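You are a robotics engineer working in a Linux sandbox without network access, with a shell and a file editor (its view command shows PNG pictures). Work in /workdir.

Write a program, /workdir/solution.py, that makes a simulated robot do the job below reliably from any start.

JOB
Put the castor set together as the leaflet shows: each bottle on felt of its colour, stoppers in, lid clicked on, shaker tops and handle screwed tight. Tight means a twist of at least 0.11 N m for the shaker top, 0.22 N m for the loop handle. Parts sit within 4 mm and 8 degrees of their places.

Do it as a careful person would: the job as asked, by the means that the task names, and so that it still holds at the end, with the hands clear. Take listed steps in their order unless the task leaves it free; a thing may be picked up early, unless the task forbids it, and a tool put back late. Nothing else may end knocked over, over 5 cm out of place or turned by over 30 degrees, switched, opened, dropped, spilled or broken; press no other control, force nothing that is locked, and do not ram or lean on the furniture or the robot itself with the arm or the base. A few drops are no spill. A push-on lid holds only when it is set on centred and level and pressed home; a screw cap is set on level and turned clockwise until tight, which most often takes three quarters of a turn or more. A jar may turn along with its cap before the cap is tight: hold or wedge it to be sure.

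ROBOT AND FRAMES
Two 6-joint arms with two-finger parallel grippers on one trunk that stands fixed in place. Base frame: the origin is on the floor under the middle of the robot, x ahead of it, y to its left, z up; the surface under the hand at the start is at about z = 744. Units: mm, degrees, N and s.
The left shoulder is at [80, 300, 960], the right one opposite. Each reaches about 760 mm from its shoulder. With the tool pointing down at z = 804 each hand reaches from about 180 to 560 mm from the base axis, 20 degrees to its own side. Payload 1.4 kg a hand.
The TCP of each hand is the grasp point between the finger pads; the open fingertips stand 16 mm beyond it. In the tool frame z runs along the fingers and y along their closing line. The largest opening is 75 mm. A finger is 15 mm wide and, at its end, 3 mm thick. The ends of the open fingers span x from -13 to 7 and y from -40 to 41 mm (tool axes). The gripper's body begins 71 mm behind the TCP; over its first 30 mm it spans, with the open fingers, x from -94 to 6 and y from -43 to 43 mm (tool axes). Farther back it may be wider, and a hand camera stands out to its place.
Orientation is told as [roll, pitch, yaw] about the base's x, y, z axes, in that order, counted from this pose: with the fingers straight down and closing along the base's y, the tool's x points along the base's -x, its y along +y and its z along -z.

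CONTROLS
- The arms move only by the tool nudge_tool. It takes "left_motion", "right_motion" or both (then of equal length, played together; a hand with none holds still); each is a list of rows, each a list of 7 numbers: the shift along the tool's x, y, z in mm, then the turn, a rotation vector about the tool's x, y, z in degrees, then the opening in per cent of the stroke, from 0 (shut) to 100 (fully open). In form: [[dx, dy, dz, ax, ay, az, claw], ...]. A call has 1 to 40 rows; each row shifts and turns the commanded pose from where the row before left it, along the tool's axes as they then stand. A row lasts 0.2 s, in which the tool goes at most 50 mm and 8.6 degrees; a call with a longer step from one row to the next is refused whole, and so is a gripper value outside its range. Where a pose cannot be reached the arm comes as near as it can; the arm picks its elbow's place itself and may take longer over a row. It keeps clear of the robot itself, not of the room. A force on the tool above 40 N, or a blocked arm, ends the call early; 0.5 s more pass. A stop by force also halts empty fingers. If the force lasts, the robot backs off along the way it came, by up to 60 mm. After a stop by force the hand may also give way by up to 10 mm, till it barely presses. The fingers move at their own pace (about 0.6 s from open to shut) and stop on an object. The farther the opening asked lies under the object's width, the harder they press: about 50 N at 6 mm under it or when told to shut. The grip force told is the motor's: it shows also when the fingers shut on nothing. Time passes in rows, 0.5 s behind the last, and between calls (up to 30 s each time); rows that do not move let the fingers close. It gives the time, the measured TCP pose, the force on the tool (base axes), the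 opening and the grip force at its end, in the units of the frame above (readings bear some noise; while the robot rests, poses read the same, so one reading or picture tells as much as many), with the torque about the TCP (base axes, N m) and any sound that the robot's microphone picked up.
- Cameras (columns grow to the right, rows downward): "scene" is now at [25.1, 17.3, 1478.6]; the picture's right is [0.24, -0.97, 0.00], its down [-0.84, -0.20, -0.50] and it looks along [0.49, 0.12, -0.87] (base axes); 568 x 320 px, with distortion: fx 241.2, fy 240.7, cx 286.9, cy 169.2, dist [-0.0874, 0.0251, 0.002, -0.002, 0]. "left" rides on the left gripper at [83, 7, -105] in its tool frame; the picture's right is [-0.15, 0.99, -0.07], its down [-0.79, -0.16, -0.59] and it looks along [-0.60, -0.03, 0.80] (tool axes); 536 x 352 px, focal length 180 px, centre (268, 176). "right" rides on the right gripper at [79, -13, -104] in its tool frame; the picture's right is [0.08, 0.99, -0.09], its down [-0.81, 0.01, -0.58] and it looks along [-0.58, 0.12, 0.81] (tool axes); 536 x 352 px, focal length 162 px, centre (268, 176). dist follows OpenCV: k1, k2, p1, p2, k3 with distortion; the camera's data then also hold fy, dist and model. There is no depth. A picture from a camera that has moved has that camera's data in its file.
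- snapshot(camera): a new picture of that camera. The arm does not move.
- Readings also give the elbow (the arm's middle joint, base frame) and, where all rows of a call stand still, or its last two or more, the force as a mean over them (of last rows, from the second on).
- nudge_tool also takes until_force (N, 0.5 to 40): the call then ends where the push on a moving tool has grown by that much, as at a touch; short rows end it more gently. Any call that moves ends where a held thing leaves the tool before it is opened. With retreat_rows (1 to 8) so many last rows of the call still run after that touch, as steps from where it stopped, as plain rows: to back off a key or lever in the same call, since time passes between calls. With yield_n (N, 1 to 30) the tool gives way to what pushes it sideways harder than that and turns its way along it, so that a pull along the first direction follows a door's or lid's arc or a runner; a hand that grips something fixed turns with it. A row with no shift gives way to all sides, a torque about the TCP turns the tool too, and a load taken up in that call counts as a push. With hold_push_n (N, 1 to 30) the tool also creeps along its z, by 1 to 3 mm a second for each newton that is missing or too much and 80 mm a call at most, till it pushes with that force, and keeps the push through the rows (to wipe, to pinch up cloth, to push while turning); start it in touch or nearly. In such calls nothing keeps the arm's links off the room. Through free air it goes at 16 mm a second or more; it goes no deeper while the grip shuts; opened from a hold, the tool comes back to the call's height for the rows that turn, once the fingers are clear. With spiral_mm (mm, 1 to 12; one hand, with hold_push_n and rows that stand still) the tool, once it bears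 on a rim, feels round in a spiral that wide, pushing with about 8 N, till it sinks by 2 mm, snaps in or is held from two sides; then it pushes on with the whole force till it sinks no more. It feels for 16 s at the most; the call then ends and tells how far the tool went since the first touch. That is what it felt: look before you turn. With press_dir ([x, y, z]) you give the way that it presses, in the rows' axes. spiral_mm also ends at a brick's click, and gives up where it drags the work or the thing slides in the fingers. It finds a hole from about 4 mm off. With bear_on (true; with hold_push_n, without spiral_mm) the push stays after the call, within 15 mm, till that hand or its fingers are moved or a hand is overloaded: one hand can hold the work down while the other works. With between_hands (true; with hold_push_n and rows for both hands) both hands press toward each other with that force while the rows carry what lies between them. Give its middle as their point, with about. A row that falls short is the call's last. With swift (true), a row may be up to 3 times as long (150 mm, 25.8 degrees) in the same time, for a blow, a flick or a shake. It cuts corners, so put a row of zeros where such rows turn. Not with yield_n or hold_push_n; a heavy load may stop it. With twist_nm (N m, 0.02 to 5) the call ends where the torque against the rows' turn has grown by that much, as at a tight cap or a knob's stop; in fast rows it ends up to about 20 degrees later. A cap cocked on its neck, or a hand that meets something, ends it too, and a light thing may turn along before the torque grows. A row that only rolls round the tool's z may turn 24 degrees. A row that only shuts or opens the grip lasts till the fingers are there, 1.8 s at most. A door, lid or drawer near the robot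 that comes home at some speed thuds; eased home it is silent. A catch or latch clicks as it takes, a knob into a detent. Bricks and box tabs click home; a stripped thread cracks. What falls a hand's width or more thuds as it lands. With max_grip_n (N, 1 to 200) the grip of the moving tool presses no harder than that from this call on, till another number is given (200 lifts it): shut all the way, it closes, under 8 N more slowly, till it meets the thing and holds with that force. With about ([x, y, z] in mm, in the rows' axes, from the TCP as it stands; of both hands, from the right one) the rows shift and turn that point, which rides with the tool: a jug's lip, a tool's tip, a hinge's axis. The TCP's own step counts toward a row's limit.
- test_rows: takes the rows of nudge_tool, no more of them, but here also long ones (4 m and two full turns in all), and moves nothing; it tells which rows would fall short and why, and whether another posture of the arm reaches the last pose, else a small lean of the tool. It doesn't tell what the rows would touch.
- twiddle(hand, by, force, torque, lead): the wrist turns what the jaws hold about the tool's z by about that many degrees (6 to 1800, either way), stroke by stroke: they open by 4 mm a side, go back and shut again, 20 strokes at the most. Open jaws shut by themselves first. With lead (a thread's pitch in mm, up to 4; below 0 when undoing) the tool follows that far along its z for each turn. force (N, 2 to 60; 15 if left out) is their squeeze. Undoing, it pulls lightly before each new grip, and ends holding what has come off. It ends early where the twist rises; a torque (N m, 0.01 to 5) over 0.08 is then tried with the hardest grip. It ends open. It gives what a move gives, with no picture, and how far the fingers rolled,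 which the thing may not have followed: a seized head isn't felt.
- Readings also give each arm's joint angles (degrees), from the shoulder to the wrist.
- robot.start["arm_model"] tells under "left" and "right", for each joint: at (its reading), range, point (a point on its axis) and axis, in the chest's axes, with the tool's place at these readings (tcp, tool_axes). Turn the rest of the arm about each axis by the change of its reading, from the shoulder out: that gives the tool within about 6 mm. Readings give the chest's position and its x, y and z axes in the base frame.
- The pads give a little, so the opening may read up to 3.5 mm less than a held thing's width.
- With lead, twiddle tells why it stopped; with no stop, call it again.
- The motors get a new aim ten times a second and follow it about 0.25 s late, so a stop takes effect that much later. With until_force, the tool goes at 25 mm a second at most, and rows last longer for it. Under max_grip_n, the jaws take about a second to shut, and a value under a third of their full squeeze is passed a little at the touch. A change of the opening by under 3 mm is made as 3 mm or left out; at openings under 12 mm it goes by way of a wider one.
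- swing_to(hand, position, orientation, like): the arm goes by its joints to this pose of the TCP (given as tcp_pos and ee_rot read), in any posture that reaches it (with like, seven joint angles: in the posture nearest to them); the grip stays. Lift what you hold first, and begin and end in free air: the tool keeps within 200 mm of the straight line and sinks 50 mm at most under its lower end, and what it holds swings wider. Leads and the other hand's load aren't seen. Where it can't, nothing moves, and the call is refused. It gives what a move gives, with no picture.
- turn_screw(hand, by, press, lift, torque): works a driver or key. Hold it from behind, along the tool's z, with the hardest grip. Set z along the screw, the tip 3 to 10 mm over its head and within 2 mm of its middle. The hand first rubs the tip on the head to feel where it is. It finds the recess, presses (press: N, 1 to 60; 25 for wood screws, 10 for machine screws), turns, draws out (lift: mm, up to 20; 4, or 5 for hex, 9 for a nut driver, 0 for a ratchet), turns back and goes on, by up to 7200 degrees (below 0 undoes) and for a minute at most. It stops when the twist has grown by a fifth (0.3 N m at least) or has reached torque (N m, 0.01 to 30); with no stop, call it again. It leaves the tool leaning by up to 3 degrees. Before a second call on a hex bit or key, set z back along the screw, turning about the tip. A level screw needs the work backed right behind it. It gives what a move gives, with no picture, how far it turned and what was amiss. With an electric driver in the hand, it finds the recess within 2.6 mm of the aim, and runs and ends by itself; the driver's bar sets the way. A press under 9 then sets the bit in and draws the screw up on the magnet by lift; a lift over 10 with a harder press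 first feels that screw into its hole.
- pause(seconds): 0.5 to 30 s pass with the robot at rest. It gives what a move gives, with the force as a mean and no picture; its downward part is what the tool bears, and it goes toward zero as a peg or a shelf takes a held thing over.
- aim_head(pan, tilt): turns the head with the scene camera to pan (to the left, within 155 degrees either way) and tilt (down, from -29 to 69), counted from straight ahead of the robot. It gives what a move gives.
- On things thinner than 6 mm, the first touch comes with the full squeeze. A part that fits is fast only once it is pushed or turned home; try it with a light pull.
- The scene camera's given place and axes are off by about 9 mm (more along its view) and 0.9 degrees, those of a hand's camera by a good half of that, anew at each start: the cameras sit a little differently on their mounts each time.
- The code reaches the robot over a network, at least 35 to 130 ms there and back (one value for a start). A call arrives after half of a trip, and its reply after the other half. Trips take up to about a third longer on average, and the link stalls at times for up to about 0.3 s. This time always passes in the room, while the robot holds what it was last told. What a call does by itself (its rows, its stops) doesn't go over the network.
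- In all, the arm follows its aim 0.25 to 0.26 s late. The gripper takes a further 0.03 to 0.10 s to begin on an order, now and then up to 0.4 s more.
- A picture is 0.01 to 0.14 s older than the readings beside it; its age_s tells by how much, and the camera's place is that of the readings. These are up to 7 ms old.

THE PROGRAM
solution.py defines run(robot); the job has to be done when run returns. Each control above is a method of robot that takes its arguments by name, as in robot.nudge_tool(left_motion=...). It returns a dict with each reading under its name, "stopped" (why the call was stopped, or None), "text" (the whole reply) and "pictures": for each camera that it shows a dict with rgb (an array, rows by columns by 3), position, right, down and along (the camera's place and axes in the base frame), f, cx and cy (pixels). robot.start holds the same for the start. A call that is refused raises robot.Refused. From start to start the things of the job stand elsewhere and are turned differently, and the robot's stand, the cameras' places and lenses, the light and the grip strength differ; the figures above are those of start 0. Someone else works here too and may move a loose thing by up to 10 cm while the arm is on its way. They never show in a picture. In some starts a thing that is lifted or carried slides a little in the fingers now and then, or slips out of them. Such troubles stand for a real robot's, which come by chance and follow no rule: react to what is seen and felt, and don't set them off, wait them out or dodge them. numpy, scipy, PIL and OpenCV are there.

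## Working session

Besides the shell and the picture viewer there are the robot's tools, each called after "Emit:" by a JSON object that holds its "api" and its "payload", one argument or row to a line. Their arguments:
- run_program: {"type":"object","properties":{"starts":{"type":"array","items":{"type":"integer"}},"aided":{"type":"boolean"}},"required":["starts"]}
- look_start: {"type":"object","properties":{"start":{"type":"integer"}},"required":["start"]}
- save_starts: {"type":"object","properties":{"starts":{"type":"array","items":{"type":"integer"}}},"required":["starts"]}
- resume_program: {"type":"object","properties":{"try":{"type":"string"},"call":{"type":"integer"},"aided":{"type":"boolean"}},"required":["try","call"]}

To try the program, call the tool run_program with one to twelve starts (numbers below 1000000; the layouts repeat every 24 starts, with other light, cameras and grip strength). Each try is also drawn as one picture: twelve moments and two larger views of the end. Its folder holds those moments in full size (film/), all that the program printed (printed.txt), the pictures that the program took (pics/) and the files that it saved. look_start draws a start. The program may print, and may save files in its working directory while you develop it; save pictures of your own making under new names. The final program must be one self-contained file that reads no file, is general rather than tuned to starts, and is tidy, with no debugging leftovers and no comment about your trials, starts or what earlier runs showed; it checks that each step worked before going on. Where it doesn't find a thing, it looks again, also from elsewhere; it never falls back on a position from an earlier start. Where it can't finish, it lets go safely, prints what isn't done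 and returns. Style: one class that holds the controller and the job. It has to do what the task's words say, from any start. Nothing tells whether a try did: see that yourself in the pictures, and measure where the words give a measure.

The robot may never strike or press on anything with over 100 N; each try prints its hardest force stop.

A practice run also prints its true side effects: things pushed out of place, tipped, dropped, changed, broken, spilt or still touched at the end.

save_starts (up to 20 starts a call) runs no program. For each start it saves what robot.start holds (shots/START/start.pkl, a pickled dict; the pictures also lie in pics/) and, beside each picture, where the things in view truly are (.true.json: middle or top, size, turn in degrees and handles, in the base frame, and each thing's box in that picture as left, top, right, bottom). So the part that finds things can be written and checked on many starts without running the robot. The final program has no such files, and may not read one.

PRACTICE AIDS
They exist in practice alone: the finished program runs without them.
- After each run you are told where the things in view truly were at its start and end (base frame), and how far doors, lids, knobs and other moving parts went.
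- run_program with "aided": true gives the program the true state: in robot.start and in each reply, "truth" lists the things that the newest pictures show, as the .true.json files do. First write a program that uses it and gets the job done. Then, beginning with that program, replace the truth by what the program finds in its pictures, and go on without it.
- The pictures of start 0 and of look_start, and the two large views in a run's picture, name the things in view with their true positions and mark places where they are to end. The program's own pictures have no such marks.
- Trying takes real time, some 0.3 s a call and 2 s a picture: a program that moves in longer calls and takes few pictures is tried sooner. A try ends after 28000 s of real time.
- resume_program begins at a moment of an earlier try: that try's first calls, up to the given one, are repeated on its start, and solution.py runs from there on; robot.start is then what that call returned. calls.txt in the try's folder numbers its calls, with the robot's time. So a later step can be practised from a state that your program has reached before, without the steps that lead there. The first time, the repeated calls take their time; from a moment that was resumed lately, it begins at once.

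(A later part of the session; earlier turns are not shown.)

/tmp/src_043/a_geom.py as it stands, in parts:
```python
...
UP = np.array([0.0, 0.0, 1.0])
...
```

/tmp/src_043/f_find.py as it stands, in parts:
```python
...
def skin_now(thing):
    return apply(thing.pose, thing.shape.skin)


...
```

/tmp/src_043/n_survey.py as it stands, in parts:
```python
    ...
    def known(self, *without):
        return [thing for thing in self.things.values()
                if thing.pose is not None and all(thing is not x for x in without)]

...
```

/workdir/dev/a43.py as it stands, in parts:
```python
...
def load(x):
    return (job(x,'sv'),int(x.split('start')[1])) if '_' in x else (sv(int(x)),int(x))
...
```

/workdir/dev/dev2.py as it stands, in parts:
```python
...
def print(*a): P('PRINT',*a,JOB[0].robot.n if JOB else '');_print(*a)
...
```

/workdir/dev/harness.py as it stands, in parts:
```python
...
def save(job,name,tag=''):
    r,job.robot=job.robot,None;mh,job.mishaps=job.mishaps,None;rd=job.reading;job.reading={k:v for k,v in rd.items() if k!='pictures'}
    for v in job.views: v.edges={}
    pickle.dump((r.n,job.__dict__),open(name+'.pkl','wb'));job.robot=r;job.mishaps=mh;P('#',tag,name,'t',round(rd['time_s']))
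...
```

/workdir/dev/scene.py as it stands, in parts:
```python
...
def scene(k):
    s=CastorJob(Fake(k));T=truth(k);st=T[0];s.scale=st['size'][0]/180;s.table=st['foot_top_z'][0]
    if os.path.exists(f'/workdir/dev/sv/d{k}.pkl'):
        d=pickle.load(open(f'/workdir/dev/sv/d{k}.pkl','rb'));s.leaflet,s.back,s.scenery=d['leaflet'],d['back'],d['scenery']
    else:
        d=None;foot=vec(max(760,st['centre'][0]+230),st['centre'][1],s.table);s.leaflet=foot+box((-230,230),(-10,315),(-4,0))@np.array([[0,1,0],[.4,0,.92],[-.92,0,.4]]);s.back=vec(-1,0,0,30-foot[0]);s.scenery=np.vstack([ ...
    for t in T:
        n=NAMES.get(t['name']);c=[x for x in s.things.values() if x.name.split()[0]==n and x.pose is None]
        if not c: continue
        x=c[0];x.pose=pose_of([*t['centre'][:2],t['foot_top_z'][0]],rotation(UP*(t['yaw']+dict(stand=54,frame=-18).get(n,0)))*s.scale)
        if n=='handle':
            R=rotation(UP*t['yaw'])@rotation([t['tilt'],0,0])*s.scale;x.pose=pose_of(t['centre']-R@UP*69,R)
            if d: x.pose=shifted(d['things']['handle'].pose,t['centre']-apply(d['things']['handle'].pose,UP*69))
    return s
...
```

```bash
cd /workdir && ls shots | tr '\n' ' ' && ls shots/3 shots/3/pics 2>/dev/null; cat dev/fake.py | head -40; python3 - <<'E'
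import json,glob
f=sorted(glob.glob('/workdir/shots/3/**/*scene*.true.json',recursive=True))[0]
d=json.load(open(f))
T=d if isinstance(d,list) else d.get('things',d)
for t in T: print(t['name'],t.get('centre'),t.get('size'),t.get('yaw'))
E
```

```text
0 1 10 11 12 13 14 15 16 17 18 19 2 20 21 22 23 24 25 26 27 28 29 3 30 31 32 33 34 35 36 37 38 39 4 5 6 7 8 9 shots/3:
pics
start.pkl

shots/3/pics:
000_left.json
000_left.png
000_left.true.json
000_right.json
000_right.png
000_right.true.json
000_scene.json
000_scene.png
000_scene.true.json
from lib import *
class Fake:
    Refused=KeyError
    def __init__(s,k):
        s.start=pickle.load(open(f'/workdir/shots/{k}/start.pkl','rb'));s.a={h:make_arm(s.start,h) for h in HANDS};s.t=0;s.n=0;s.width={h:0 for h in HANDS};s.truth=[]
    def read(s,text=''):
        r=dict(stopped=None,text=text,time_s=s.t,pictures={})
        for h,a in s.a.items():
            T=chain(a,a.motors)[0];q=np.zeros(7);q[JOINTS]=a.motors
            r.update({h+'_tcp_pos':list(T[:3,3]),h+'_ee_rot':list(Rotation.from_matrix(T[:3,:3]@TOOL_DOWN.T).as_euler('xyz',degrees=True)),h+'_joint angles':list(q),h+'_grip_width':max(a.claw,s.width[h]),h+'_wrist_force':[0,0,0],h+'_mean force':[0,0,0],h+'_wrist_torque':[0,0,0],h+'_grip_force':0})
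        return r
    def nudge_tool(s,**k):
        s.n+=1;text=''
        for h,a in s.a.items():
            R=np.array(k.get(h+'_motion',[]))
            if not len(R): continue
            assert len(R)<=40 and np.isfinite(R).all() and length(R[:,:3]).max()<=50 and length(R[:,3:6]).max()<=8.6 and 0<=R[:,6].min() and R[:,6].max()<=100
            C=[]
            for r in R: a.command=a.command@pose_of(r[:3],rotation(r[3:6]));C.append(a.command);s.t+=.2;a.claw=r[6]*.75
            a.limits[2,0]=15
            for q in solve_joints(a,np.array(C),0):
                if np.isnan(q[0]): text='out of reach';print('FAKE out of reach');break
                f=friction(a,q);a.motors=np.clip(a.motors,q-f,q+f)
        s.t+=.6;return s.read(text)
    def swing_to(s,hand,**k): s.n+=1;a=s.a[hand];a.command=chain(a,a.motors)[0];return s.read()
    def pause(s,seconds): s.n+=1;s.t+=seconds;return s.read()
    def snapshot(s,camera): s.n+=1;s.t+=.1;return dict(pictures={camera:s.start['pictures'][camera]},text='',stopped=None)
if __name__=='__main__':
    W=job('020_start10').W;calibrate=lambda *a:(W,np.zeros(48))
    s=CastorJob(Fake(10));import lib;lib.calibrate=calibrate;s.survey();print(len(s.views),s.robot.t)
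    sp=spread(WORK_AREA,80,744);print(sum(sight(v.tool,sp) for v in s.views).reshape(8,-1).round(1)[::-1,::-1])
castor stand [509.0, 167.0, 781.0] [194.0, 194.0, 89.0] -101.0
bottle frame [390.0, -85.0, 752.0] [162.0, 159.0, 30.0] 139.0
red vinegar bottle [379.0, 275.0, 793.0] [41.0, 41.0, 112.0] -110.0
yellow oil bottle [637.0, 454.0, 793.0] [41.0, 41.0, 112.0] -109.0
green pepper shaker [394.0, 355.0, 785.0] [41.0, 41.0, 97.0] -13.0
white salt shaker [424.0, 423.0, 785.0] [41.0, 41.0, 97.0] 150.0
blue mustard jar [445.0, 306.0, 781.0] [41.0, 41.0, 88.0] 27.0
glass stopper [330.0, 96.0, 760.0] [24.0, 23.0, 47.0] 165.0
glass stopper [278.0, 63.0, 760.0] [24.0, 23.0, 47.0] 62.0
shaker top [543.0, 341.0, 749.0] [34.0, 34.0, 25.0] -11.0
shaker top [657.0, 260.0, 749.0] [34.0, 34.0, 25.0] 102.0
mustard lid [559.0, 590.0, 754.0] [41.0, 41.0, 36.0] -172.0
loop handle [617.0, -33.0, 750.0] [57.0, 26.0, 149.0] -156.0
stopper holder [554.0, -85.0, 752.0] [215.0, 65.0, 30.0] -99.0
```

Emit:
{"api": "look_start", "payload": {
  "start": 171
}}

```text
time_s: 0.0
left_tcp_pos: [178.5, 526.6, 979.8]
left_ee_rot: [1.3, 0.5, 0.7]
left_wrist_force: [0.5, -0.6, 0.2]
left_wrist_torque: [0.03, 0.05, 0.0]
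left_grip_width: 74.9
left_grip_force: 0.1
left_joint angles: [-53.7, 0.8, 0.0, 103.9, 74.4, 91.2, -53.0]
left_elbow: [73.9, 318.9, 1224.0]
right_tcp_pos: [268.3, -15.1, 980.6]
right_ee_rot: [1.1, 0.4, 1.1]
right_wrist_force: [0.3, 0.2, -0.4]
right_wrist_torque: [0.02, -0.05, 0.0]
right_grip_width: 74.9
right_grip_force: 0.0
right_joint angles: [48.1, 24.0, 0.0, 75.4, 80.1, 89.0, 47.0]
right_elbow: [145.1, -204.9, 1201.0]
chest position: [0.1, 0.2, 960.0]
chest axes: [[1.0, 0.0, 0.0], [0.0, 1.0, 0.0], [0.0, 0.0, 1.0]]
head pan, tilt: [18.4, 62.7]
pictures: runs/047_start171/pics/000_scene.png, runs/047_start171/pics/000_right.png, runs/047_start171/pics/000_left.png
```

View /workdir/runs/047_start171/pics/000_scene.png

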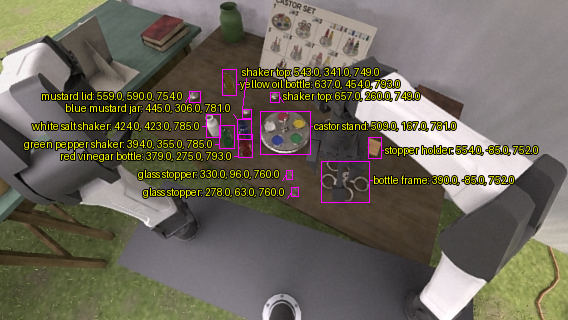

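```bash
cd /workdir && python3 - <<'E'
from PIL import Image
ims=[Image.open(f'shots/{k}/pics/000_scene.png').convert('RGB') for k in range(24)]
w,h=ims[0].size
W=Image.new('RGB',(4*426,6*240))
for i,im in enumerate(ims): W.paste(im.resize((426,240)),((i%4)*426,(i//4)*240))
W.save('v.png')
E
```

```text
(no output)
```

View /workdir/v.png

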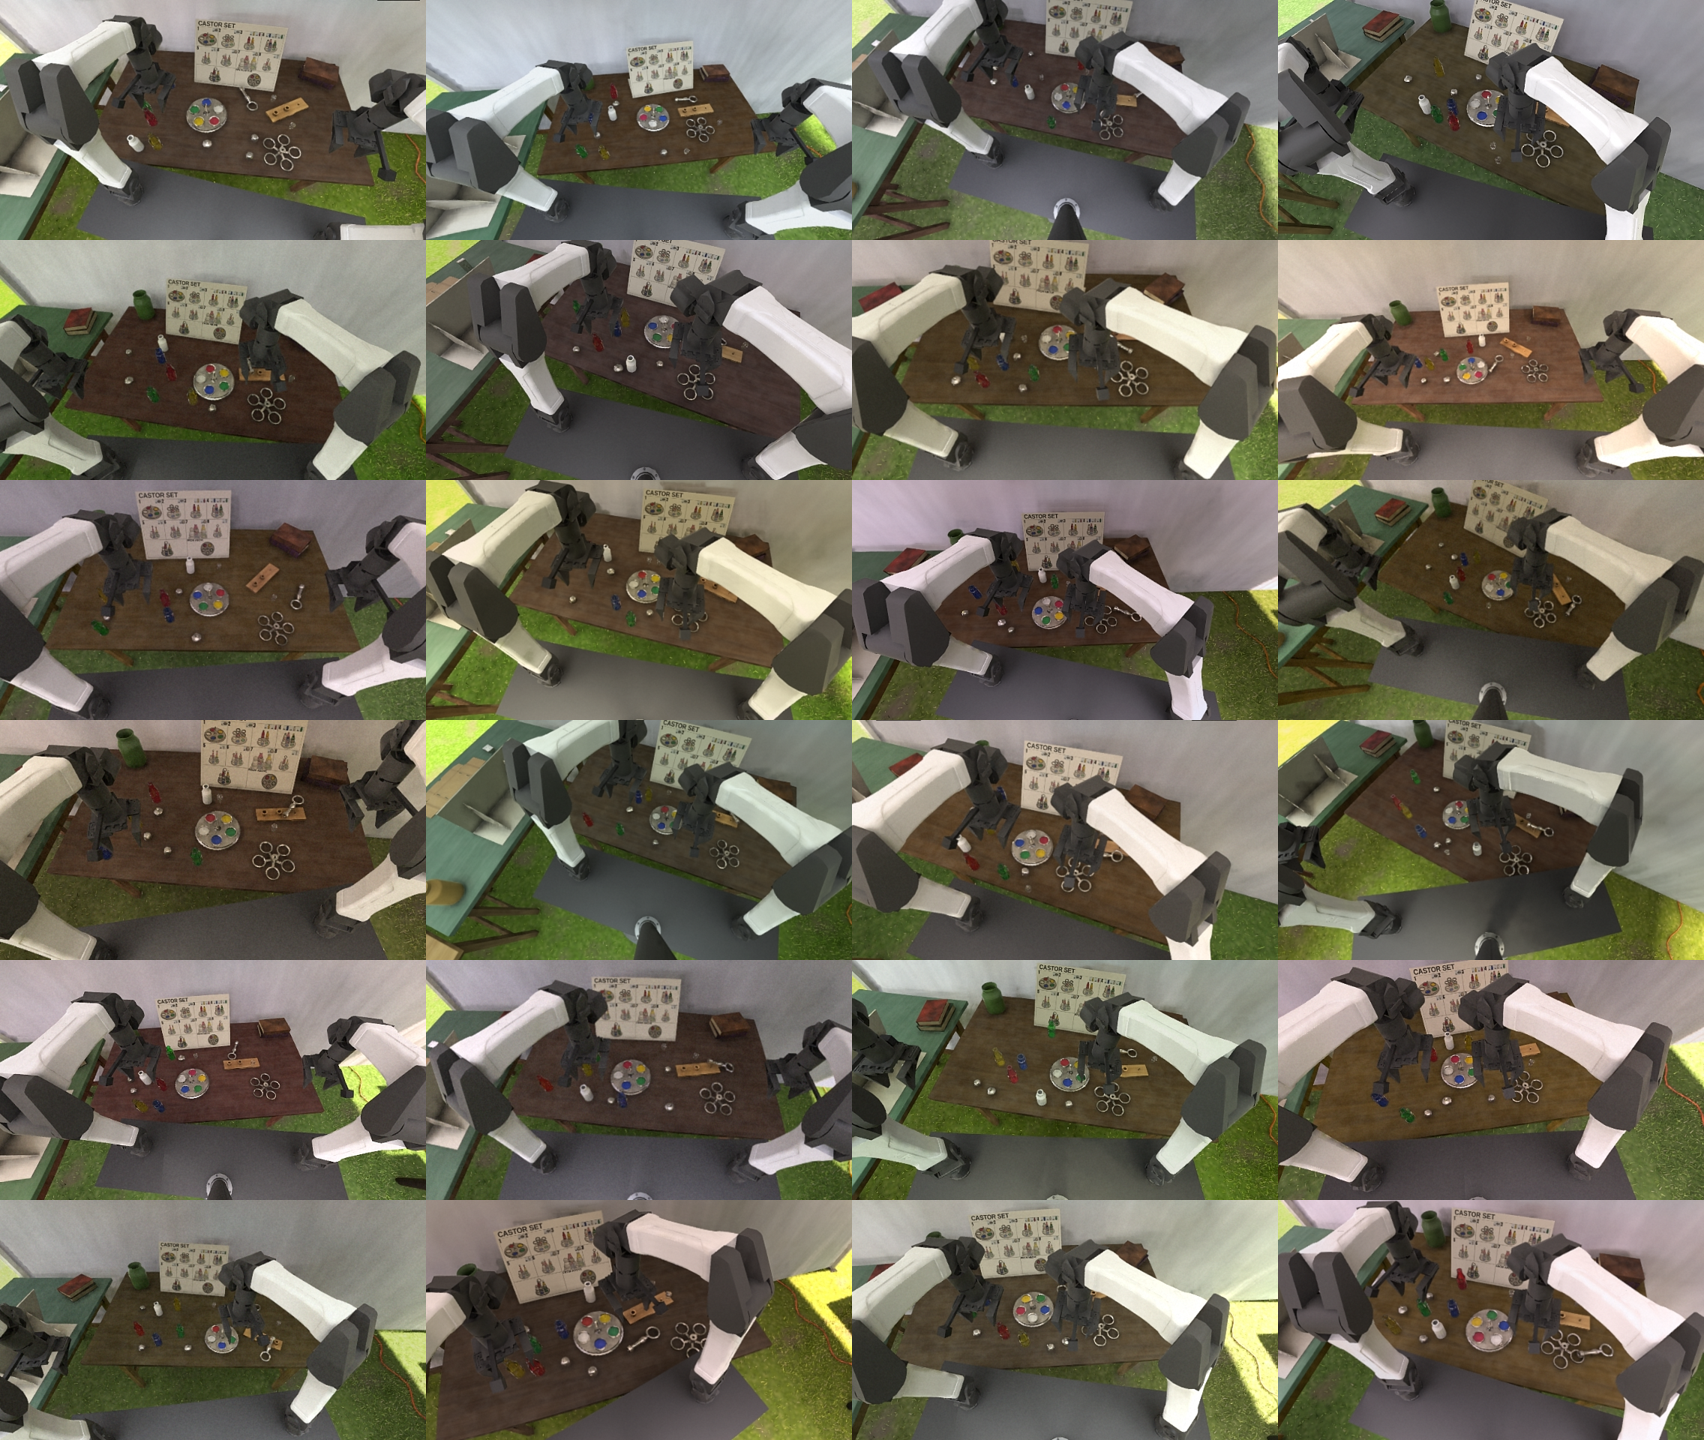

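```bash
cd /workdir/dev && export OPENBLAS_NUM_THREADS=1 && ls sv | tr '\n' ' '; cat lib.py | head -30; cat > a50.py <<'E'
from scene import *
import cv2,json
from PIL import Image
tiles=[]
ks=[k for k in range(40) if os.path.exists(f'/workdir/dev/sv/d{k}.pkl')][:12]
for k in ks:
    s=scene(k);p=s.robot.start['pictures']['scene']
    foot=s.leaflet[[0,1,4,5]].mean(0);fr=s.back[:3];ac=np.cross(UP,fr)
    u,v=np.meshgrid(np.arange(-900,900,3.),np.arange(-300,700,3.))
    P=foot*[1,1,0]+UP*s.table+u[...,None]*ac+v[...,None]*fr
    Q=(P-np.array(p['position']))@np.array([p['right'],p['down'],p['along']]).T
    K=np.array([[p['f'],0,p['cx']],[0,p.get('fy',p['f']),p['cy']],[0,0,1]])
    px=cv2.projectPoints(Q.reshape(-1,3),np.zeros(3),np.zeros(3),K,np.array(p.get('dist',[0]*5),float))[0].reshape(*u.shape,2).astype(np.float32)
    im=cv2.remap(np.array(p['rgb'],np.uint8),px[...,0],px[...,1],cv2.INTER_LINEAR)
    for x in range(-800,900,200): cv2.line(im,((x+900)//3,0),((x+900)//3,333),(255,255,0) if x==0 else (0,255,255),1)
    cv2.line(im,(0,(480+300)//3),(600,(480+300)//3),(255,0,0),1)
    cv2.putText(im,str(k),(5,20),0,.7,(255,0,0),2)
    tiles.append(im)
    lat=[( (skin_now(t)-foot)@ac) for t in s.known()]
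    print(k,foot.round(),round(min(l.min() for l in lat)),round(max(l.max() for l in lat)))
while len(tiles)%3: tiles.append(tiles[0]*0)
Image.fromarray(np.vstack([np.hstack(tiles[i:i+3]) for i in range(0,len(tiles),3)])).save('../v.png')
E
python3 a50.py
```

```text
1.pkl 10.pkl 14.pkl 15.pkl 2.pkl 20.pkl 22.pkl 23.pkl 3.pkl 5.pkl 7.pkl d1.pkl d10.pkl d14.pkl d15.pkl d2.pkl d20.pkl d22.pkl d23.pkl d3.pkl d5.pkl d7.pkl from util import *
import time,os
_src=''.join(open(f).read() for f in sorted(glob.glob('/workdir/src/[a-y]_*.py')));open('/tmp/all.py','w').write(_src);exec(compile(_src,'/tmp/all.py','exec'))
np.set_printoptions(suppress=True,linewidth=200,precision=2)
def plane(v,o,ex,ey,xr,yr,px,grid=10,gam=.8):
    X,Y=np.meshgrid(np.arange(xr[0],xr[1],1/px),np.arange(yr[1],yr[0],-1/px))
    uv=project(v,o+X[...,None]*ex+Y[...,None]*ey).astype(np.float32)
    im=(255*(cv2.remap(v.rgb,uv,None,cv2.INTER_CUBIC)/255)**gam).astype(np.uint8)
    if grid:
      for x in np.arange(-300,300,grid):
        for y in np.arange(-300,300,grid): cv2.circle(im,(int(round((x-xr[0])*px)),int(round((yr[1]-y)*px))),1,(0,255,255) if x%50 and y%50 else (255,0,255),-1)
    return im
def side(v,o,s,xr,yr,px,grid=10):
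    d=unit((o-v.pose[:3,3])*[1,1,0]);return plane(v,o,np.cross(d,UP)*s,UP*s,xr,yr,px,grid)
def overlay(v,items,size=300,pad=12,others=()):
    P=[project(v,outline(v,sh,po,[h for t in others for h in hulls_of(v,t.shape.pieces,t.pose)])[0]) for sh,po in items]
    A=np.vstack(P)
    if len(A)==0: return np.zeros((size,size,3),np.uint8)
    c=(A.max(0)+A.min(0))/2;k=size/(np.ptp(A,axis=0).max()+2*pad)
    sg=-1 if v.arm else 1
    im=cv2.warpAffine(v.rgb,np.c_[np.eye(2)*k*sg,size/2-sg*k*c],(size,size),flags=cv2.INTER_CUBIC);im=(255*(im/255)**.8).astype(np.uint8)
    for p,col in zip(P,[(0,255,255),(255,0,255),(255,255,0),(0,255,0)]*5):
        u=np.clip(np.round((p-c)*k*sg+size/2).astype(int),0,size-2);im[u[:,1],u[:,0]]=col;im[u[:,1],u[:,0]+1]=col
    return im
sys.path.insert(0,'/workdir');from tr import truth
NAMES={'castor stand':'stand','bottle frame':'frame','red vinegar bottle':'red','yellow oil bottle':'yellow','green pepper shaker':'green','white salt shaker':'white','blue mustard jar':'blue','glass stopper':'stopper','shaker top':'top','mustard lid':'lid','loop handle':'handle','stopper holder':'holder'}
KIND=dict(red='bottle',yellow='bottle',green='shaker',white='shaker',blue='jar')
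def job(path,name='cal'):
    n,d=pickle.load(open(glob.glob(f'/workdir/runs/{path}/{name}.pkl')[-1],'rb'));s=CastorJob.__new__(CastorJob);s.__dict__=d;s.mishaps=(RuntimeError,);return s
SV=(1,3,10,15,2,5,7,14,20,22,23)
1 [785. -74. 734.] -542 241
2 [711. 103. 734.] -470 410
3 [751. 187. 734.] -365 435
5 [753.  76. 734.] -404 437
7 [733. 144. 734.] -353 384
10 [670. 202. 734.] -498 375
14 [630. 189. 734.] -454 326
15 [694. -50. 734.] -356 439
20 [835.  14. 734.] -276 541
22 [681. 298. 734.] -272 466
23 [598. 200. 734.] -379 523
```

View /workdir/v.png

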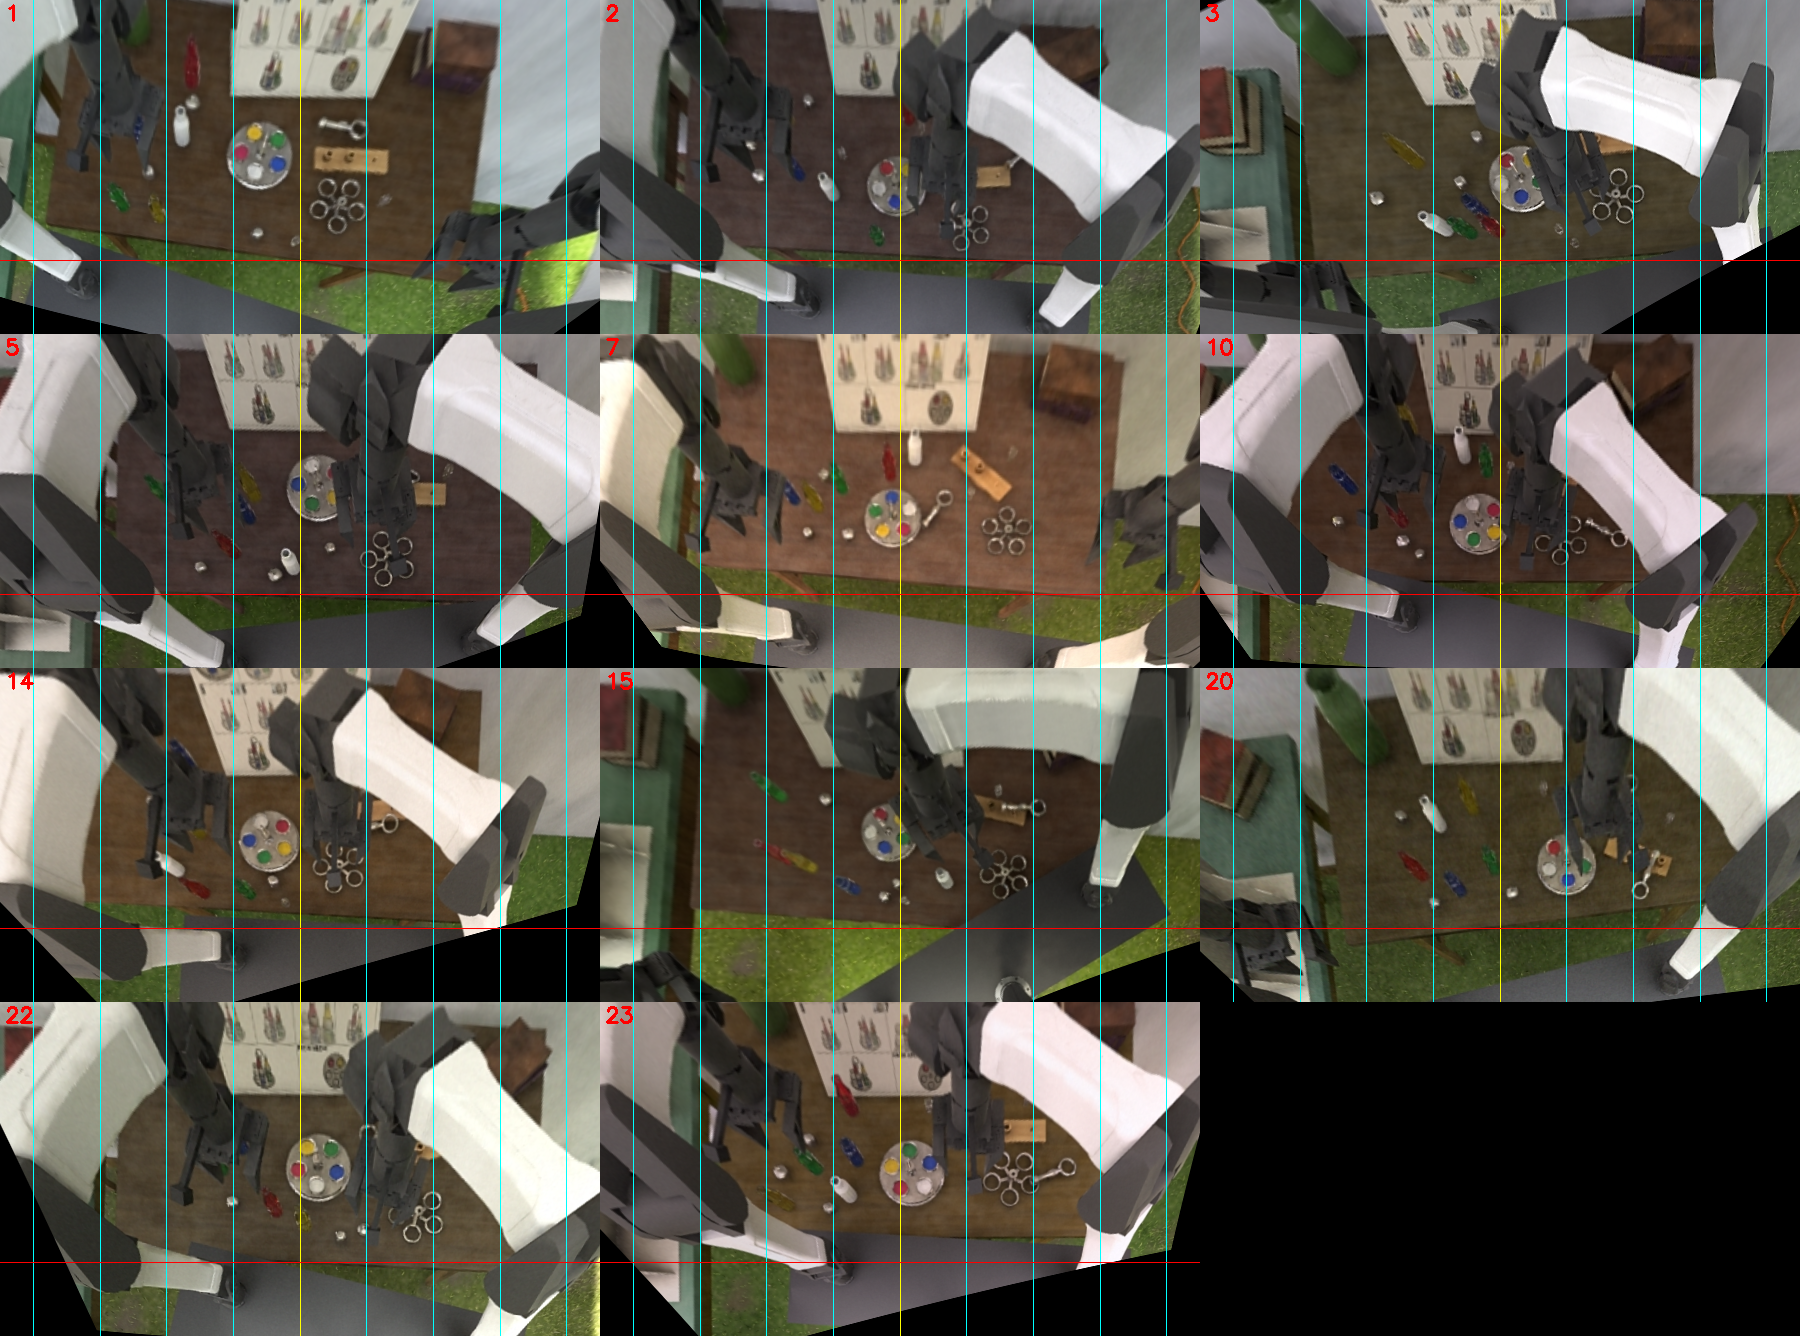

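```bash
cd /workdir && cat src/f_find.py src/e_fit.py
```

```text
# ---------------------------------------------------------------- finding things

def best_views(views, spot, count=12):
    if not views:
        raise RuntimeError("no picture could be taken")
    worth = np.array([sight(view.tool, spot) if view.arm else 1 for view in views]) + 1e-6
    return [views[i] for i in np.argsort(-worth)[:count] if worth[i] > 0.15 * worth.max()]


def overhead(views, z):
    """A view from straight above, merged from the others at one height."""
    spots = spread(WORK_AREA, MAP_STEP, z)
    colour, weight = np.full((len(spots), 3), 0.08), np.full(len(spots), 0.02)
    for view in views:
        pixels = project(view, spots)
        trust = sample(view.clear, pixels) * np.minimum(280 / length(spots - view.pose[:3, 3]), 1) ** 3
        if np.count_nonzero(trust) > 1000:
            colour += trust[:, None] * sample(np.log(view.rgb + np.float32(12)), pixels)
            weight += trust
    rgb = np.uint8(np.clip(np.exp(colour / weight[:, None]) - 12, 0, 255)).reshape(len(np.unique(spots[:, 0])), -1, 3)
    height = 20000.0
    return Record(rgb=rgb, arm=None, edges={}, clear=np.ones(rgb.shape[:2], np.uint8), f=height / MAP_STEP,
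                  centre=np.zeros(2), pose=pose_of(spots[0] + UP * height, [[0, 1, 0], [1, 0, 0], [0, 0, -1]]))


def hues(rgb):
    """How much colours look like each of the felts' colours."""
    r, g, b = np.moveaxis(np.log(np.asarray(rgb, np.float32) + 12), -1, 0)
    high, low = np.maximum, np.minimum
    return {"yellow": low(r, g) - b - abs(r - g - 0.1), "red": r - high(g, b) - 0.1, "blue": b - high(r, g),
            "green": g - high(r, b) + 0.1, "white": 0.4 - np.ptp([r, g, b], axis=0)}


def colour_at(views, points):
    seen = [sample(view.rgb, pixels)[sample(view.clear, pixels) > 0]
            for view in best_views(views, points[0]) for pixels in [project(view, points)]]
    return np.median(np.vstack(seen + [np.zeros(3)]), 0)


def scan(views, shape, axes, spots):
    """Edge agreement of a shape that is turned one way, at each of many spots."""
    scores = np.zeros(len(spots))
    tiles = np.floor(spots[:, :2] / (130 if views[0].arm else 300)) @ [1, 100]
    for here in (tiles == tile for tile in np.unique(tiles)):
        middle, count = spots[here].mean(0), 10
        moves = pose_of(spots[here] - middle)
        for view in best_views(views, middle):
            points, normals = outline(view, shape, pose_of(middle, axes))
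            skip = len(points) // (50 if view.arm else 140) + 1
            scores[here] += agreement(view, points[::skip], normals[::skip], moves, 1.6)
            count += len(points) / skip
        scores[here] /= count
    return scores


def peaks(spots, scores, count, apart):
    """Indices of the best spots that lie apart from each other."""
    scores, found = scores.copy(), []
    while len(found) < count and len(scores) and scores.max() > -np.inf:
        found.append(scores.argmax())
        scores[length((spots - spots[found[-1]])[:, :2]) < apart] = -np.inf
    return found


def rough_poses(views, kind, scale, spots, count, lying=False):
    """The likeliest poses of a kind of part, upright or lying, at spots on the surface that bears it."""
    shape, way = SHAPES[kind], WAYS[kind]
    rest = lying_pose(kind) if lying else np.eye(4)
    period = 360 if lying else 360 / way.symmetry
    yaws = np.arange(0, period, 250 / max(shape.radius, lying * shape.height / 2.5)) if period > 20 else [0]
    poses = [pose_of(np.zeros(3), rotation(UP * yaw) * scale) @ rest for yaw in yaws]
    if len(yaws) > 1:
        views = [overhead(views, spots[0, 2] + (shape.radius if lying and kind != "handle" else 9) * scale)]
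    scores = np.array([scan(views, shape, pose[:3, :3], spots + pose[:3, 3]) for pose in poses])
    return [shifted(poses[scores[:, i].argmax()], spots[i]) for i in peaks(spots, scores.max(0), count, 22)]


def refine(views, kind, pose, others, reach=4.0):
    """Fits a part near a pose, leaving it the freedom that it has where it rests."""
    shape, middle, fits = SHAPES[kind], middle_of(kind, pose), []
    views = best_views(views, middle, 14)
    if upright(pose):
        yaw = 30 if kind == "handle" else reach * (WAYS[kind].symmetry < ROUND)
        return fit_shape(views, shape, pose, [reach, reach, 4, 0, 0, yaw], others, trust=0.02)
    roll = 35 * (kind == "handle")
    for turn in (0,) if roll else (0, 180):               # a lying part looks much the same end for end
        fit = Record(pose=turned(pose, UP * turn, middle))
        for span in ([reach + 2, 10, reach + 2, 12, 7, roll], [3, 3, 3, 4, 3, roll / 2]):
            fit = fit_shape(views, shape, fit.pose, span, others, apply(fit.pose, UP * 0.7 * shape.height),
                            orthonormal(fit.pose[:3, :3]), 0.01)
        fits.append(fit)
    return max(fits, key=lambda fit: fit.score)


def merit(fit):
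    """A fit's score, marked down where little of the outline was in sight."""
    return fit.score * min(fit.count / 150, 1)


def evidence(fit, kind):
    """How clearly a fit shows a kind of part; from 1 on it counts as seen."""
    return merit(fit) / WAYS[kind].least_score


def split_view(view, shape, pose, others):
    """Masks a held part in a view, and adds a view of that part in the tool's frame."""
    hulls, depth = hulls_of(view, shape.pieces, pose), length(pose[:3, 3] - view.pose[:3, 3])
    hidden = paint(view, [hull for hull in covers_in(view, others) if hull.depth < depth])
    view.in_hand = Record(**{**vars(view), "edges": {}, "pose": inverse(view.tool) @ view.pose,
                             "clear": view.clear * ~hidden})
    view.clear = view.clear * ~paint(view, hulls, 2)


def grip_freedom(kind, grip):
    """The axes of a held part's play between the pads, and how far it may lean and roll there."""
    axis = unit(grip[:3, 2])
    axes = np.eye(3) if abs(axis[1]) > 0.3 else orthonormal(np.c_[np.cross([0, 1, 0], axis), [0, 1, 0], axis])
    return (axes, *{"handle": (12, 30), "frame": (2, 4)}.get(kind, (1, 0)))


def fit_in_hand(views, kind, grip, doubted):
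    """How a part sits between the pads.  The simplest account that fits is taken: as before, slid, or swung too."""
    views, (axes, lean, roll) = [view.in_hand for view in views], grip_freedom(kind, grip)
    aslant = lean * (kind == "handle")                    # its round bulb lets it settle aslant as the fingers close
    fits = [fit_shape(views, SHAPES[kind], grip, reach, (), PAD, axes, 0.02)
            for reach in ([1.2, 0.8, 1.2, aslant], [1, 0.8, 14, lean, 0, min(roll, 4)], [4, 1.5, 14, lean, 14, roll])]
    if not aslant:
        fits[0].pose = grip
    enough = (0.9 if doubted or kind == "frame" else 0.75) * max(fit.score for fit in fits) - 0.03
    return next(fit for fit in fits if fit.score > enough or fit.score < 0.05)


def body_colour(views, pose):
    """Which bottle this is.  White takes on the light's cast and the blue is pale, so these two get a lead."""
    likeness = hues(colour_at(views, apply(pose, circle(8, 35, count=8))))
    return max(likeness, key=lambda name: likeness[name] + 0.22 * (name in ("white", "blue")))


def skin_now(thing):
    return apply(thing.pose, thing.shape.skin)


def free_spots(spots, bodies, gap):
    """Those spots that lie at least a gap outside the ground plan of each of the bodies."""
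    for points in bodies:
        sides = ConvexHull(points[:, :2], qhull_options="QJ").equations
        spots = spots[(spots[:, :2] @ sides[:, :2].T + sides[:, 2]).max(1) > gap]
    return spots


def find_stand(views, spots, scale=None):
    """The stand is where four strong colours lie on a ring; the blue one tells how it is turned."""
    top = overhead(views, spots[0, 2] + 18)
    colours = hues(cv2.GaussianBlur(top.rgb, (0, 0), 4))
    radius = length(SEATS["blue"]) * (scale or 1)
    ring = cv2.circle(np.zeros((61, 61), np.uint8), (30, 30), int(radius / MAP_STEP), 1, 1)
    around = [cv2.dilate(colours[name], ring) for name in SEATS if name != "white"]
    foot = spots[sample(np.min(around, 0) + np.mean(around, 0), project(top, spots)).argmax()]
    yaws = np.arange(0.0, 360, 3)
    yaw = yaws[sample(colours["blue"], project(top, foot + radius * bearing(yaws))).argmax()] - heading(SEATS["blue"])
    fit = Record(pose=pose_of(foot, rotation(UP * yaw) * (scale or 1)))
    for reach in [[12, 12, 3, 0, 0, 10]] if scale else [[10, 10, 16, 0, 0, 8, 10], [3, 3, 3, 1.5, 1.5, 2, 2]]:
        fit = fit_shape(best_views(views, foot, 16), SHAPES["stand"], fit.pose, reach)
    return fit


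# ---------------------------------------------------------------- fitting outlines to pictures

EDGE_UNIT = 8192.0                                        # a full edge, in the whole numbers in which edges are kept


def sample(image, pixels):
    """Bilinear look-up; zero outside the image."""
    flat = np.ascontiguousarray(pixels, np.float32).reshape(-1, 2)
    grid = np.resize(flat, (-(-len(flat) // 1024), 1024, 2))
    values = cv2.remap(image, grid, None, cv2.INTER_LINEAR).reshape((-1,) + image.shape[2:])
    return values[:len(flat)].reshape(pixels.shape[:-1] + image.shape[2:])


def edge_field(view, blur):
    """Edge direction as a doubled angle, scaled by the edge's strength against its surroundings."""
    if blur not in view.edges:
        rgb = cv2.GaussianBlur(np.sqrt(view.rgb.astype(np.float32) + 8), (0, 0), blur)
        grey = rgb.mean(2, keepdims=True)
        mixed = grey + 2.0 * (rgb - grey)
        gx, gy = cv2.Scharr(mixed, -1, 1, 0) / 32, cv2.Scharr(mixed, -1, 0, 1) / 32
        xx, xy, yy = (gx * gx).mean(2), (gx * gy).mean(2), (gy * gy).mean(2)
        strength = np.sqrt(xx + yy) + 1e-6
        around = cv2.GaussianBlur(cv2.dilate(strength, np.ones((5, 5))), (0, 0), 1.5 * blur)
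        gain = EDGE_UNIT * view.clear / (strength * (around + 0.12 / blur))
        view.edges[blur] = np.int16(np.dstack([xx - yy, 2 * xy]) * gain[..., None])
    return view.edges[blur]


def hull_of(view, points):
    """A convex piece as the view sees it, or None where it is not in front of the camera."""
    pixels = project(view, points)
    front = pixels[:, 0] > -1e4
    if front.sum() < 3:
        return None
    points, pixels = points[front], pixels[front]
    order = cv2.convexHull(pixels.astype(np.float32), returnPoints=False).ravel()
    corners = pixels[order]
    sides = np.roll(corners, -1, 0) - corners
    normals = unit(sides[:, ::-1] * [1, -1])
    return Record(points=points[order], corners=corners, sides=length(sides), normals=normals,
                  offsets=(normals * corners).sum(1), depth=length(points.mean(0) - view.pose[:3, 3]))


def hulls_of(view, pieces, pose):
    return [hull for hull in (hull_of(view, apply(pose, piece)) for piece in pieces) if hull]


def outside(hull, pixels):
    return (pixels @ hull.normals.T - hull.offsets).max(1)


def paint(view, hulls, grow=0):
    mask = np.zeros(view.rgb.shape[:2], np.uint8)
    for hull in hulls:
        cv2.fillConvexPoly(mask, np.round(hull.corners * 8).astype(np.int32), 1, cv2.LINE_8, 3)
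    return cv2.dilate(mask, np.ones((2 * grow + 1, 2 * grow + 1))) > 0


def outline(view, shape, pose, covers=()):
    """Visible points of a shape's silhouette and wires, with their normals in the picture."""
    hulls = hulls_of(view, shape.solids, pose)
    points, normals = [np.zeros((0, 3))], [np.zeros((0, 2))]
    for hull in hulls:
        run = np.r_[0, np.cumsum(hull.sides)]
        at = np.arange(0, run[-1] - 0.1, max(1.5, run[-1] / 120))
        side = np.searchsorted(run, at, "right") - 1
        share = ((at - run[side]) / hull.sides[side])[:, None]
        along = hull.points[side] * (1 - share) + np.roll(hull.points, -1, 0)[side] * share
        beyond = project(view, along) + 0.2 * hull.normals[side]
        bare = np.ones(len(along), bool)
        for other in hulls:
            bare &= outside(other, beyond) > 0
        points.append(along[bare])
        normals.append(hull.normals[side][bare])
    for wire in shape.wires:
        wire = apply(pose, wire)
        pixels = project(view, wire)
        across = unit(np.gradient(pixels.mean(1), axis=0))[:, ::-1] * [1, -1]
        for side in (1, -1)[:wire.shape[1]]:
            along = wire[np.arange(len(wire)), (side * (pixels * across[:, None]).sum(2)).argmax(1)]
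            bare = np.ones(len(along), bool)
            for hull in hulls if wire.shape[1] > 1 else ():
                bare &= (outside(hull, project(view, along)) > 0) | (length(along - view.pose[:3, 3]) < hull.depth)
            points.append(along[bare])
            normals.append(across[bare])
    points, normals = np.vstack(points), np.vstack(normals)
    if not len(points):
        return points, normals
    pixels, depth = project(view, points), length(points - view.pose[:3, 3])
    seen = sample(view.clear, pixels) > 0
    for hull in covers:
        seen &= (outside(hull, pixels) > 1) | (depth < hull.depth)
    return points[seen], normals[seen]


def agreement(view, points, normals, changes, blur):
    """How well the edges lie along an outline, summed over its points, after each of many changes of pose."""
    if not len(points):
        return np.zeros(len(changes))
    camera = (inverse(view.pose) @ changes)[:, :3].astype(np.float32)
    local = camera.reshape(-1, 4) @ np.c_[points, np.ones(len(points))].T.astype(np.float32)
    x, y, z = np.swapaxes(local.reshape(len(changes), 3, -1), 0, 1)
    gain = np.float32(view.f) / np.maximum(z, 1)
    field = cv2.remap(edge_field(view, blur), x * gain + float(view.centre[0]), y * gain + float(view.centre[1]),
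                      cv2.INTER_LINEAR)
    nx, ny = normals.T.astype(np.float32)
    return np.float32(field).reshape(len(changes), -1) @ np.c_[nx * nx - ny * ny, 2 * nx * ny].ravel() / EDGE_UNIT


def covers_in(view, things):
    return [hull for thing in things for hull in hulls_of(view, thing.shape.pieces, thing.pose)]


def support(view, shape, pose, others=()):
    """The mean edge agreement of a shape in one view, give or take 2 mm; None if too little of it is in sight."""
    points, normals = outline(view, shape, pose, covers_in(view, others))
    moves = pose_of(box(*[np.linspace(-2, 2, 7)] * 2, [0]) @ view.pose[:3, :3].T)
    return agreement(view, points, normals, moves, 0.75).max() / len(points) if len(points) > 20 else None


def fit_shape(views, shape, pose, reach, others=(), pivot=None, axes=np.eye(3), trust=0.0):
    """Moves a shape until its outline lies on the edges of all views.

    reach holds how far to search: shift along and turn about the axes, and per cent of size.
    trust is what a change by the whole reach costs.  The score is the mean edge agreement.
    """
    reach = np.r_[reach, np.zeros(7 - len(reach))].astype(float)
    pivot = pose[:3, 3] if pivot is None else pivot
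    covers = [covers_in(view, others) for view in views]
    random = np.random.default_rng(0)

    def changes(steps):
        turn = Rotation.from_rotvec(steps[:, 3:6] @ axes.T, degrees=True).as_matrix()
        change = np.tile(np.eye(4), (len(steps), 1, 1))
        change[:, :3, :3] = turn * (1 + steps[:, 6, None, None] / 100)
        change[:, :3, 3] = pivot + steps[:, :3] @ axes.T - change[:, :3, :3] @ pivot
        return change

    def scorer(step, blur, most):
        base = changes(step[None])[0]
        outlines = [outline(view, shape, base @ pose, cover) for view, cover in zip(views, covers)]
        count = sum(len(points) for points, _ in outlines)
        skip = count // most + 1

        def scores(steps):
            change = changes(steps) @ inverse(base)
            return sum(agreement(view, points[::skip], normals[::skip], change, blur)
                       for view, (points, normals) in zip(views, outlines)) * skip / max(count, 30)
        return scores, count

    def cost(steps):
        return trust * ((steps / np.maximum(reach, 1e-9)) ** 2).sum(1)

    crowd = np.vstack([np.zeros(7), random.uniform(-1, 1, (1500, 7)) * reach])
    best = crowd[:1]
    for blur, rounds in ((1.6, (40, 30, 20)), (0.75, (25, 20, 15, 12)), (0.75, (12, 10, 10, 8))):
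        scores, count = scorer(best[0], blur, 600 if blur > 1 else 2000)
        for kept in rounds:
            best = crowd[np.argsort(cost(crowd) - scores(crowd))[:kept]]
            a, b, c = best[random.integers(kept, size=(3, 300))]
            jitter = random.normal(size=(300, 7)) * reach * random.uniform(0, 0.06 * blur ** 2, (300, 1))
            crowd = np.vstack([best, np.clip(a + (b - c) * random.uniform(0, 1, (300, 1)) + jitter, -reach, reach)])
    return Record(pose=changes(best[:1])[0] @ pose, step=best[0], score=scores(best[:1])[0], count=count)
```

```bash
cd /workdir/dev && export OPENBLAS_NUM_THREADS=1 && (python3 a34.py 0 0 1 2 3 4 5 6 7 8 9 10 11 > /tmp/old_a.txt 2>&1 & python3 a34.py 0 12 13 14 15 16 17 18 19 20 21 22 23 > /tmp/old_b.txt 2>&1; wait); cat /tmp/old_a.txt /tmp/old_b.txt
```

```text
Still running in the background as job /tmp/bash_jobs.1000/b61e0e6c3cb4 (pid 16361).
```

```bash
cd /workdir/dev && cat ed.py && grep -n "table_spots\|TABLE_DEPTH\|free_spots" ../src/*.py; cat /tmp/old_a.txt /tmp/old_b.txt; cat dev2.py | head -80
```

```text
def sub(p,*pairs):
    p='/workdir/src/'+p if '/' not in p else p
    s=open(p).read()
    for a,b in zip(pairs[::2],pairs[1::2]):
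        assert a in s,a
        s=s.replace(a,b)
    open(p,'w').write(s)
def cut(f,a,b):
    s=open('/workdir/src/'+f).read();i=s.index(a);return s[i:s.index(b,i)] if b else s[i:]
def rep(f,a,b,new=''):
    p='/workdir/src/'+f;s=open(p).read();i=s.index(a);j=s.index(b,i+1) if b else len(s);open(p,'w').write(s[:i]+new+s[j:])
../src/d_shapes.py:7:TABLE_DEPTH = 450.0                                       # how far the table reaches in front of the leaflet
../src/f_find.py:143:def free_spots(spots, bodies, gap):
../src/n_survey.py:67:            self.tour(arm, 7, self.table_spots(30), views, (470, 680), (0, 45), 3)
../src/n_survey.py:68:            self.tour(arm, 5, self.table_spots(30), views)
../src/n_survey.py:76:                self.tour(arm, 5, self.table_spots(30), views)
../src/n_survey.py:78:                fit = find_stand(views, self.table_spots(MAP_STEP))
../src/n_survey.py:84:            self.detect(views, self.table_spots(3))
../src/n_survey.py:133:    def table_spots(self, step, edge=0.0):
../src/n_survey.py:136:        return free_spots(spots[(ahead > edge - 70) & (ahead < TABLE_DEPTH - edge)], [self.leaflet], edge + 5)
../src/n_survey.py:141:        free, holder = free_spots(spots, map(skin_now, self.known()), 5), self.things["holder"].pose
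../src/n_survey.py:190:        spots, stand = self.table_spots(3), self.things["stand"]
../src/n_survey.py:199:                self.tour(arm, 8, self.table_spots(30), views)
../src/n_survey.py:220:            fit = max(fit, find_stand(views, self.table_spots(MAP_STEP), self.scale), key=lambda fit: fit.score)
../src/p_plan.py:33:        spots = free_spots(self.table_spots(15, size), map(skin_now, self.known(thing)), size + 20)
FITS=[];_refine=refine
def refine(views,kind,*a,**k):
    f=_refine(views,kind,*a,**k);FITS[:]=[f];return f
SH=[];_fit=fit_shape
def fit_shape(*a,**k):
    f=_fit(*a,**k);SH[:]=SH[-1:]+[f];return f
_print=print
def P(*a):
    _print(*[np.round(x,1) if isinstance(x,(np.ndarray,float,list)) else x for x in a],file=open('log.txt','a'))
def print(*a): P('PRINT',*a,JOB[0].robot.n if JOB else '');_print(*a)
JOB=[]
def tilt(P): return round(np.degrees(np.arctan2(-P[2,0],-P[2,2])))
class Dev(CastorJob):
    def look(s,arm):
        v=super().look(arm);JOB[:]=[s]
        if s.known():
            for x in s.robot.truth:
                c=[t for t in s.known() if t.name.split()[0]==NAMES.get(x['name'])];d=min([length(middle_of(t.kind,t.pose)[:2]-x['centre'][:2]) for t in c]+[999])
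                if 22<d<999 and not any(t is a.held for t in c for a in s.arms.values()) and x['centre'] not in s.__dict__.setdefault('told',[]): s.told.append(x['centre']);P('TRUTH off',x['name'],round(d),x['centre'],x['tilt'],'call',s.robot.n)
            if not s.views: pickle.dump(Record(n=s.robot.n,rgb=cv2.imencode('.png',v.rgb)[1],pose=v.pose,tool=v.tool,f=v.f,centre=v.centre,opening=arm.opening,hand=arm.hand,held=arm.held and arm.held.name,grip=arm.grip,poses={k:t.pose for k,t in s.things.items()},truth=s.robot.truth),open('views.pkl','ab'))
        return v
    def tr(s,t,pose=None):
        pose=t.pose if pose is None else pose;c=[x for x in s.robot.truth if NAMES.get(x['name'])==t.name.split()[0]]
        if not c or pose is None: return ''
        m=middle_of(t.kind,pose);x=min(c,key=lambda x:length(m-x['centre']));return f"e-t {np.round(m-x['centre'],1)} t{x['tilt']} y{x['yaw']:.0f}"
    def F(s,a): return np.array(s.reading[a.hand+'_wrist_force'])
    def take_stock(s):
        save(s,'sv');super().take_stock();P('stock',s.scale*100,s.table,repr([t.name for t in s.things.values() if t.pose is None]))
    def advance(s,t):
        save(s,'c%d'%s.robot.n,t.name.upper());super().advance(t)
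        if t.done: P('  =>',(t.pose-s.goal_of(t))[:3,3],s.tr(t))
    def refit(s,views,t,*a,**k):
        r=super().refit(views,t,*a,**k);f=FITS[-1];P('  fit' if r else 'LOST',s.robot.n,t.name,len(views),f.step[:6 if t.kind in('frame','stand','handle') else 3],int(100*f.score),s.tr(t,f.pose));return r
    def check_grip(s,a,v,*k):
        g=a.grip;super().check_grip(a,v,*k);P('  held' if g is a.grip else 'MOVED %s %s'%((a.grip-g)[:3,3].round(1),turn_of(rigid(a.grip)[:3,:3]@rigid(g)[:3,:3].T).round()),s.robot.n,a.opening,s.tr(a.held,s.carried(a)))
    def check_swing(s,a):
        SH.clear();r=super().check_swing(a);P('SWUNG' if r else '  side',s.robot.n,*[x for f in SH for x in(f.step[:6],int(100*f.score))],s.tr(a.held,s.carried(a)));return r
    def plan_carry(s,t,g,*a):
        r=super().plan_carry(t,g,*a);P(' plan' if r[2] is g else 'STAGE %s %s'%(t.name,r[2][:2,3]),r[0].arm.hand,tilt(r[0].tool),tilt(r[1].tool),r[0].width,'cost',r[0].cost,r[1].cost);return r
    def settle(s,*a,**k): s.err=super().settle(*a,**k);return s.err
    def drive(s,a,*k,**kw):
        r=super().drive(a,*k,**kw)
        if getattr(s,'T',None) is not None: s.trace.append('%.0f,%.0f,%.1f:%.0f'%(*(apply(tool_now(a),PAD)-apply(s.T,PAD)),s.F(a)[2]))
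        return r
    def press(s,a,T,F,*k):
        s.T=T;s.trace=[];r=super().press(a,T,F,*k);s.T=None;P('  press',s.robot.n,s.err[:3],*s.trace,a.opening);return r
    def straighten(s,t): P('STRAIGHTEN',t.name,lean_of(t.pose),s.tr(t));super().straighten(t)
    def rethread(s,a,t): P('RETHREAD',s.tr(t));super().rethread(a,t);P('RETHREAD',s.tr(t))
    def find_route(s,a,g,m,c):
        r=super().find_route(a,g,m,c)
        if m: P(' route',s.robot.n,c,r is not None)
        return r
    def search(s,t): super().search(t);P('FOUND',t.name,s.tr(t),s.robot.n)
    def start_thread(s,a,t):
        h=heading(tool_now(a)[:3,1]);r=super().start_thread(a,t);P('  thread' if r else 'LOOSE',round(wrap(h-heading(tool_now(a)[:3,1])-100)+100),s.tr(t,s.carried(a)));return r
    def stroke(s,a,t,turn):
        ti=tilt(tool_now(a));n=len(t.twists);super().stroke(a,t,turn);w=np.array(t.twists[n-1:]);x=s.tru(t);b=s.tru(s.things[STEPS[t.name] if t.kind=='top' else 'stand'])
        P('  stroke',s.robot.n,a.hand[0],ti,round(turn),'o%.0f'%a.opening,*(100*w[1:]).astype(int),'rel',round(wrap(x['yaw']-b['yaw'])),s.tr(t));return w
    def tru(s,t):
        c=[x for x in s.robot.truth if NAMES.get(x['name'])==t.name.split()[0]];return min(c,key=lambda x:length(middle_of(t.kind,t.pose)-x['centre'])) if c else dict(yaw=0,centre=[0,0,0],tilt=0)
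    def withdraw(s):
        super().withdraw();import resource;P('END',s.robot.n,'t',s.reading['time_s'],'MB',resource.getrusage(0).ru_maxrss//1024,'cpu',time.process_time())
        if s.robot.truth: P('VERDICT',verdict(s.robot.truth))
def verdict(T):
    g=lambda n:[x for x in T if NAMES.get(x['name'])==n];st=g('stand')[0];c=np.array(st['centre']);k=(g('frame')[0]['centre'][2]-c[2])/18;k=st.get('size',[180*k])[0]/180;o=[]
    for n,p,h in(('yellow','stopper',59),('red','stopper',59),('white','top',46.8),('green','top',46.8),('blue','lid',47.3)):
        b=np.array(g(n)[0]['centre']);x=min(g(p),key=lambda x:length(b-x['centre']));d=x['centre']-b
        o.append('%s %.0f %.0f/%.0f'%(n[0],length((b-c-rotation(UP*(st['yaw']+54))@SEATS[n]*k)[:2]),length(d[:2]),d[2]-h*k))
    d=g('handle')[0]['centre']-c;return '; '.join(o)+' handle %.0f/%.0f tilt %d'%(length(d[:2]),d[2]-102*k,max(x.get('tilt',0) for x in T if x['name'] in NAMES))
def run(robot):
    try: main(robot)
    except Cap: pass
```

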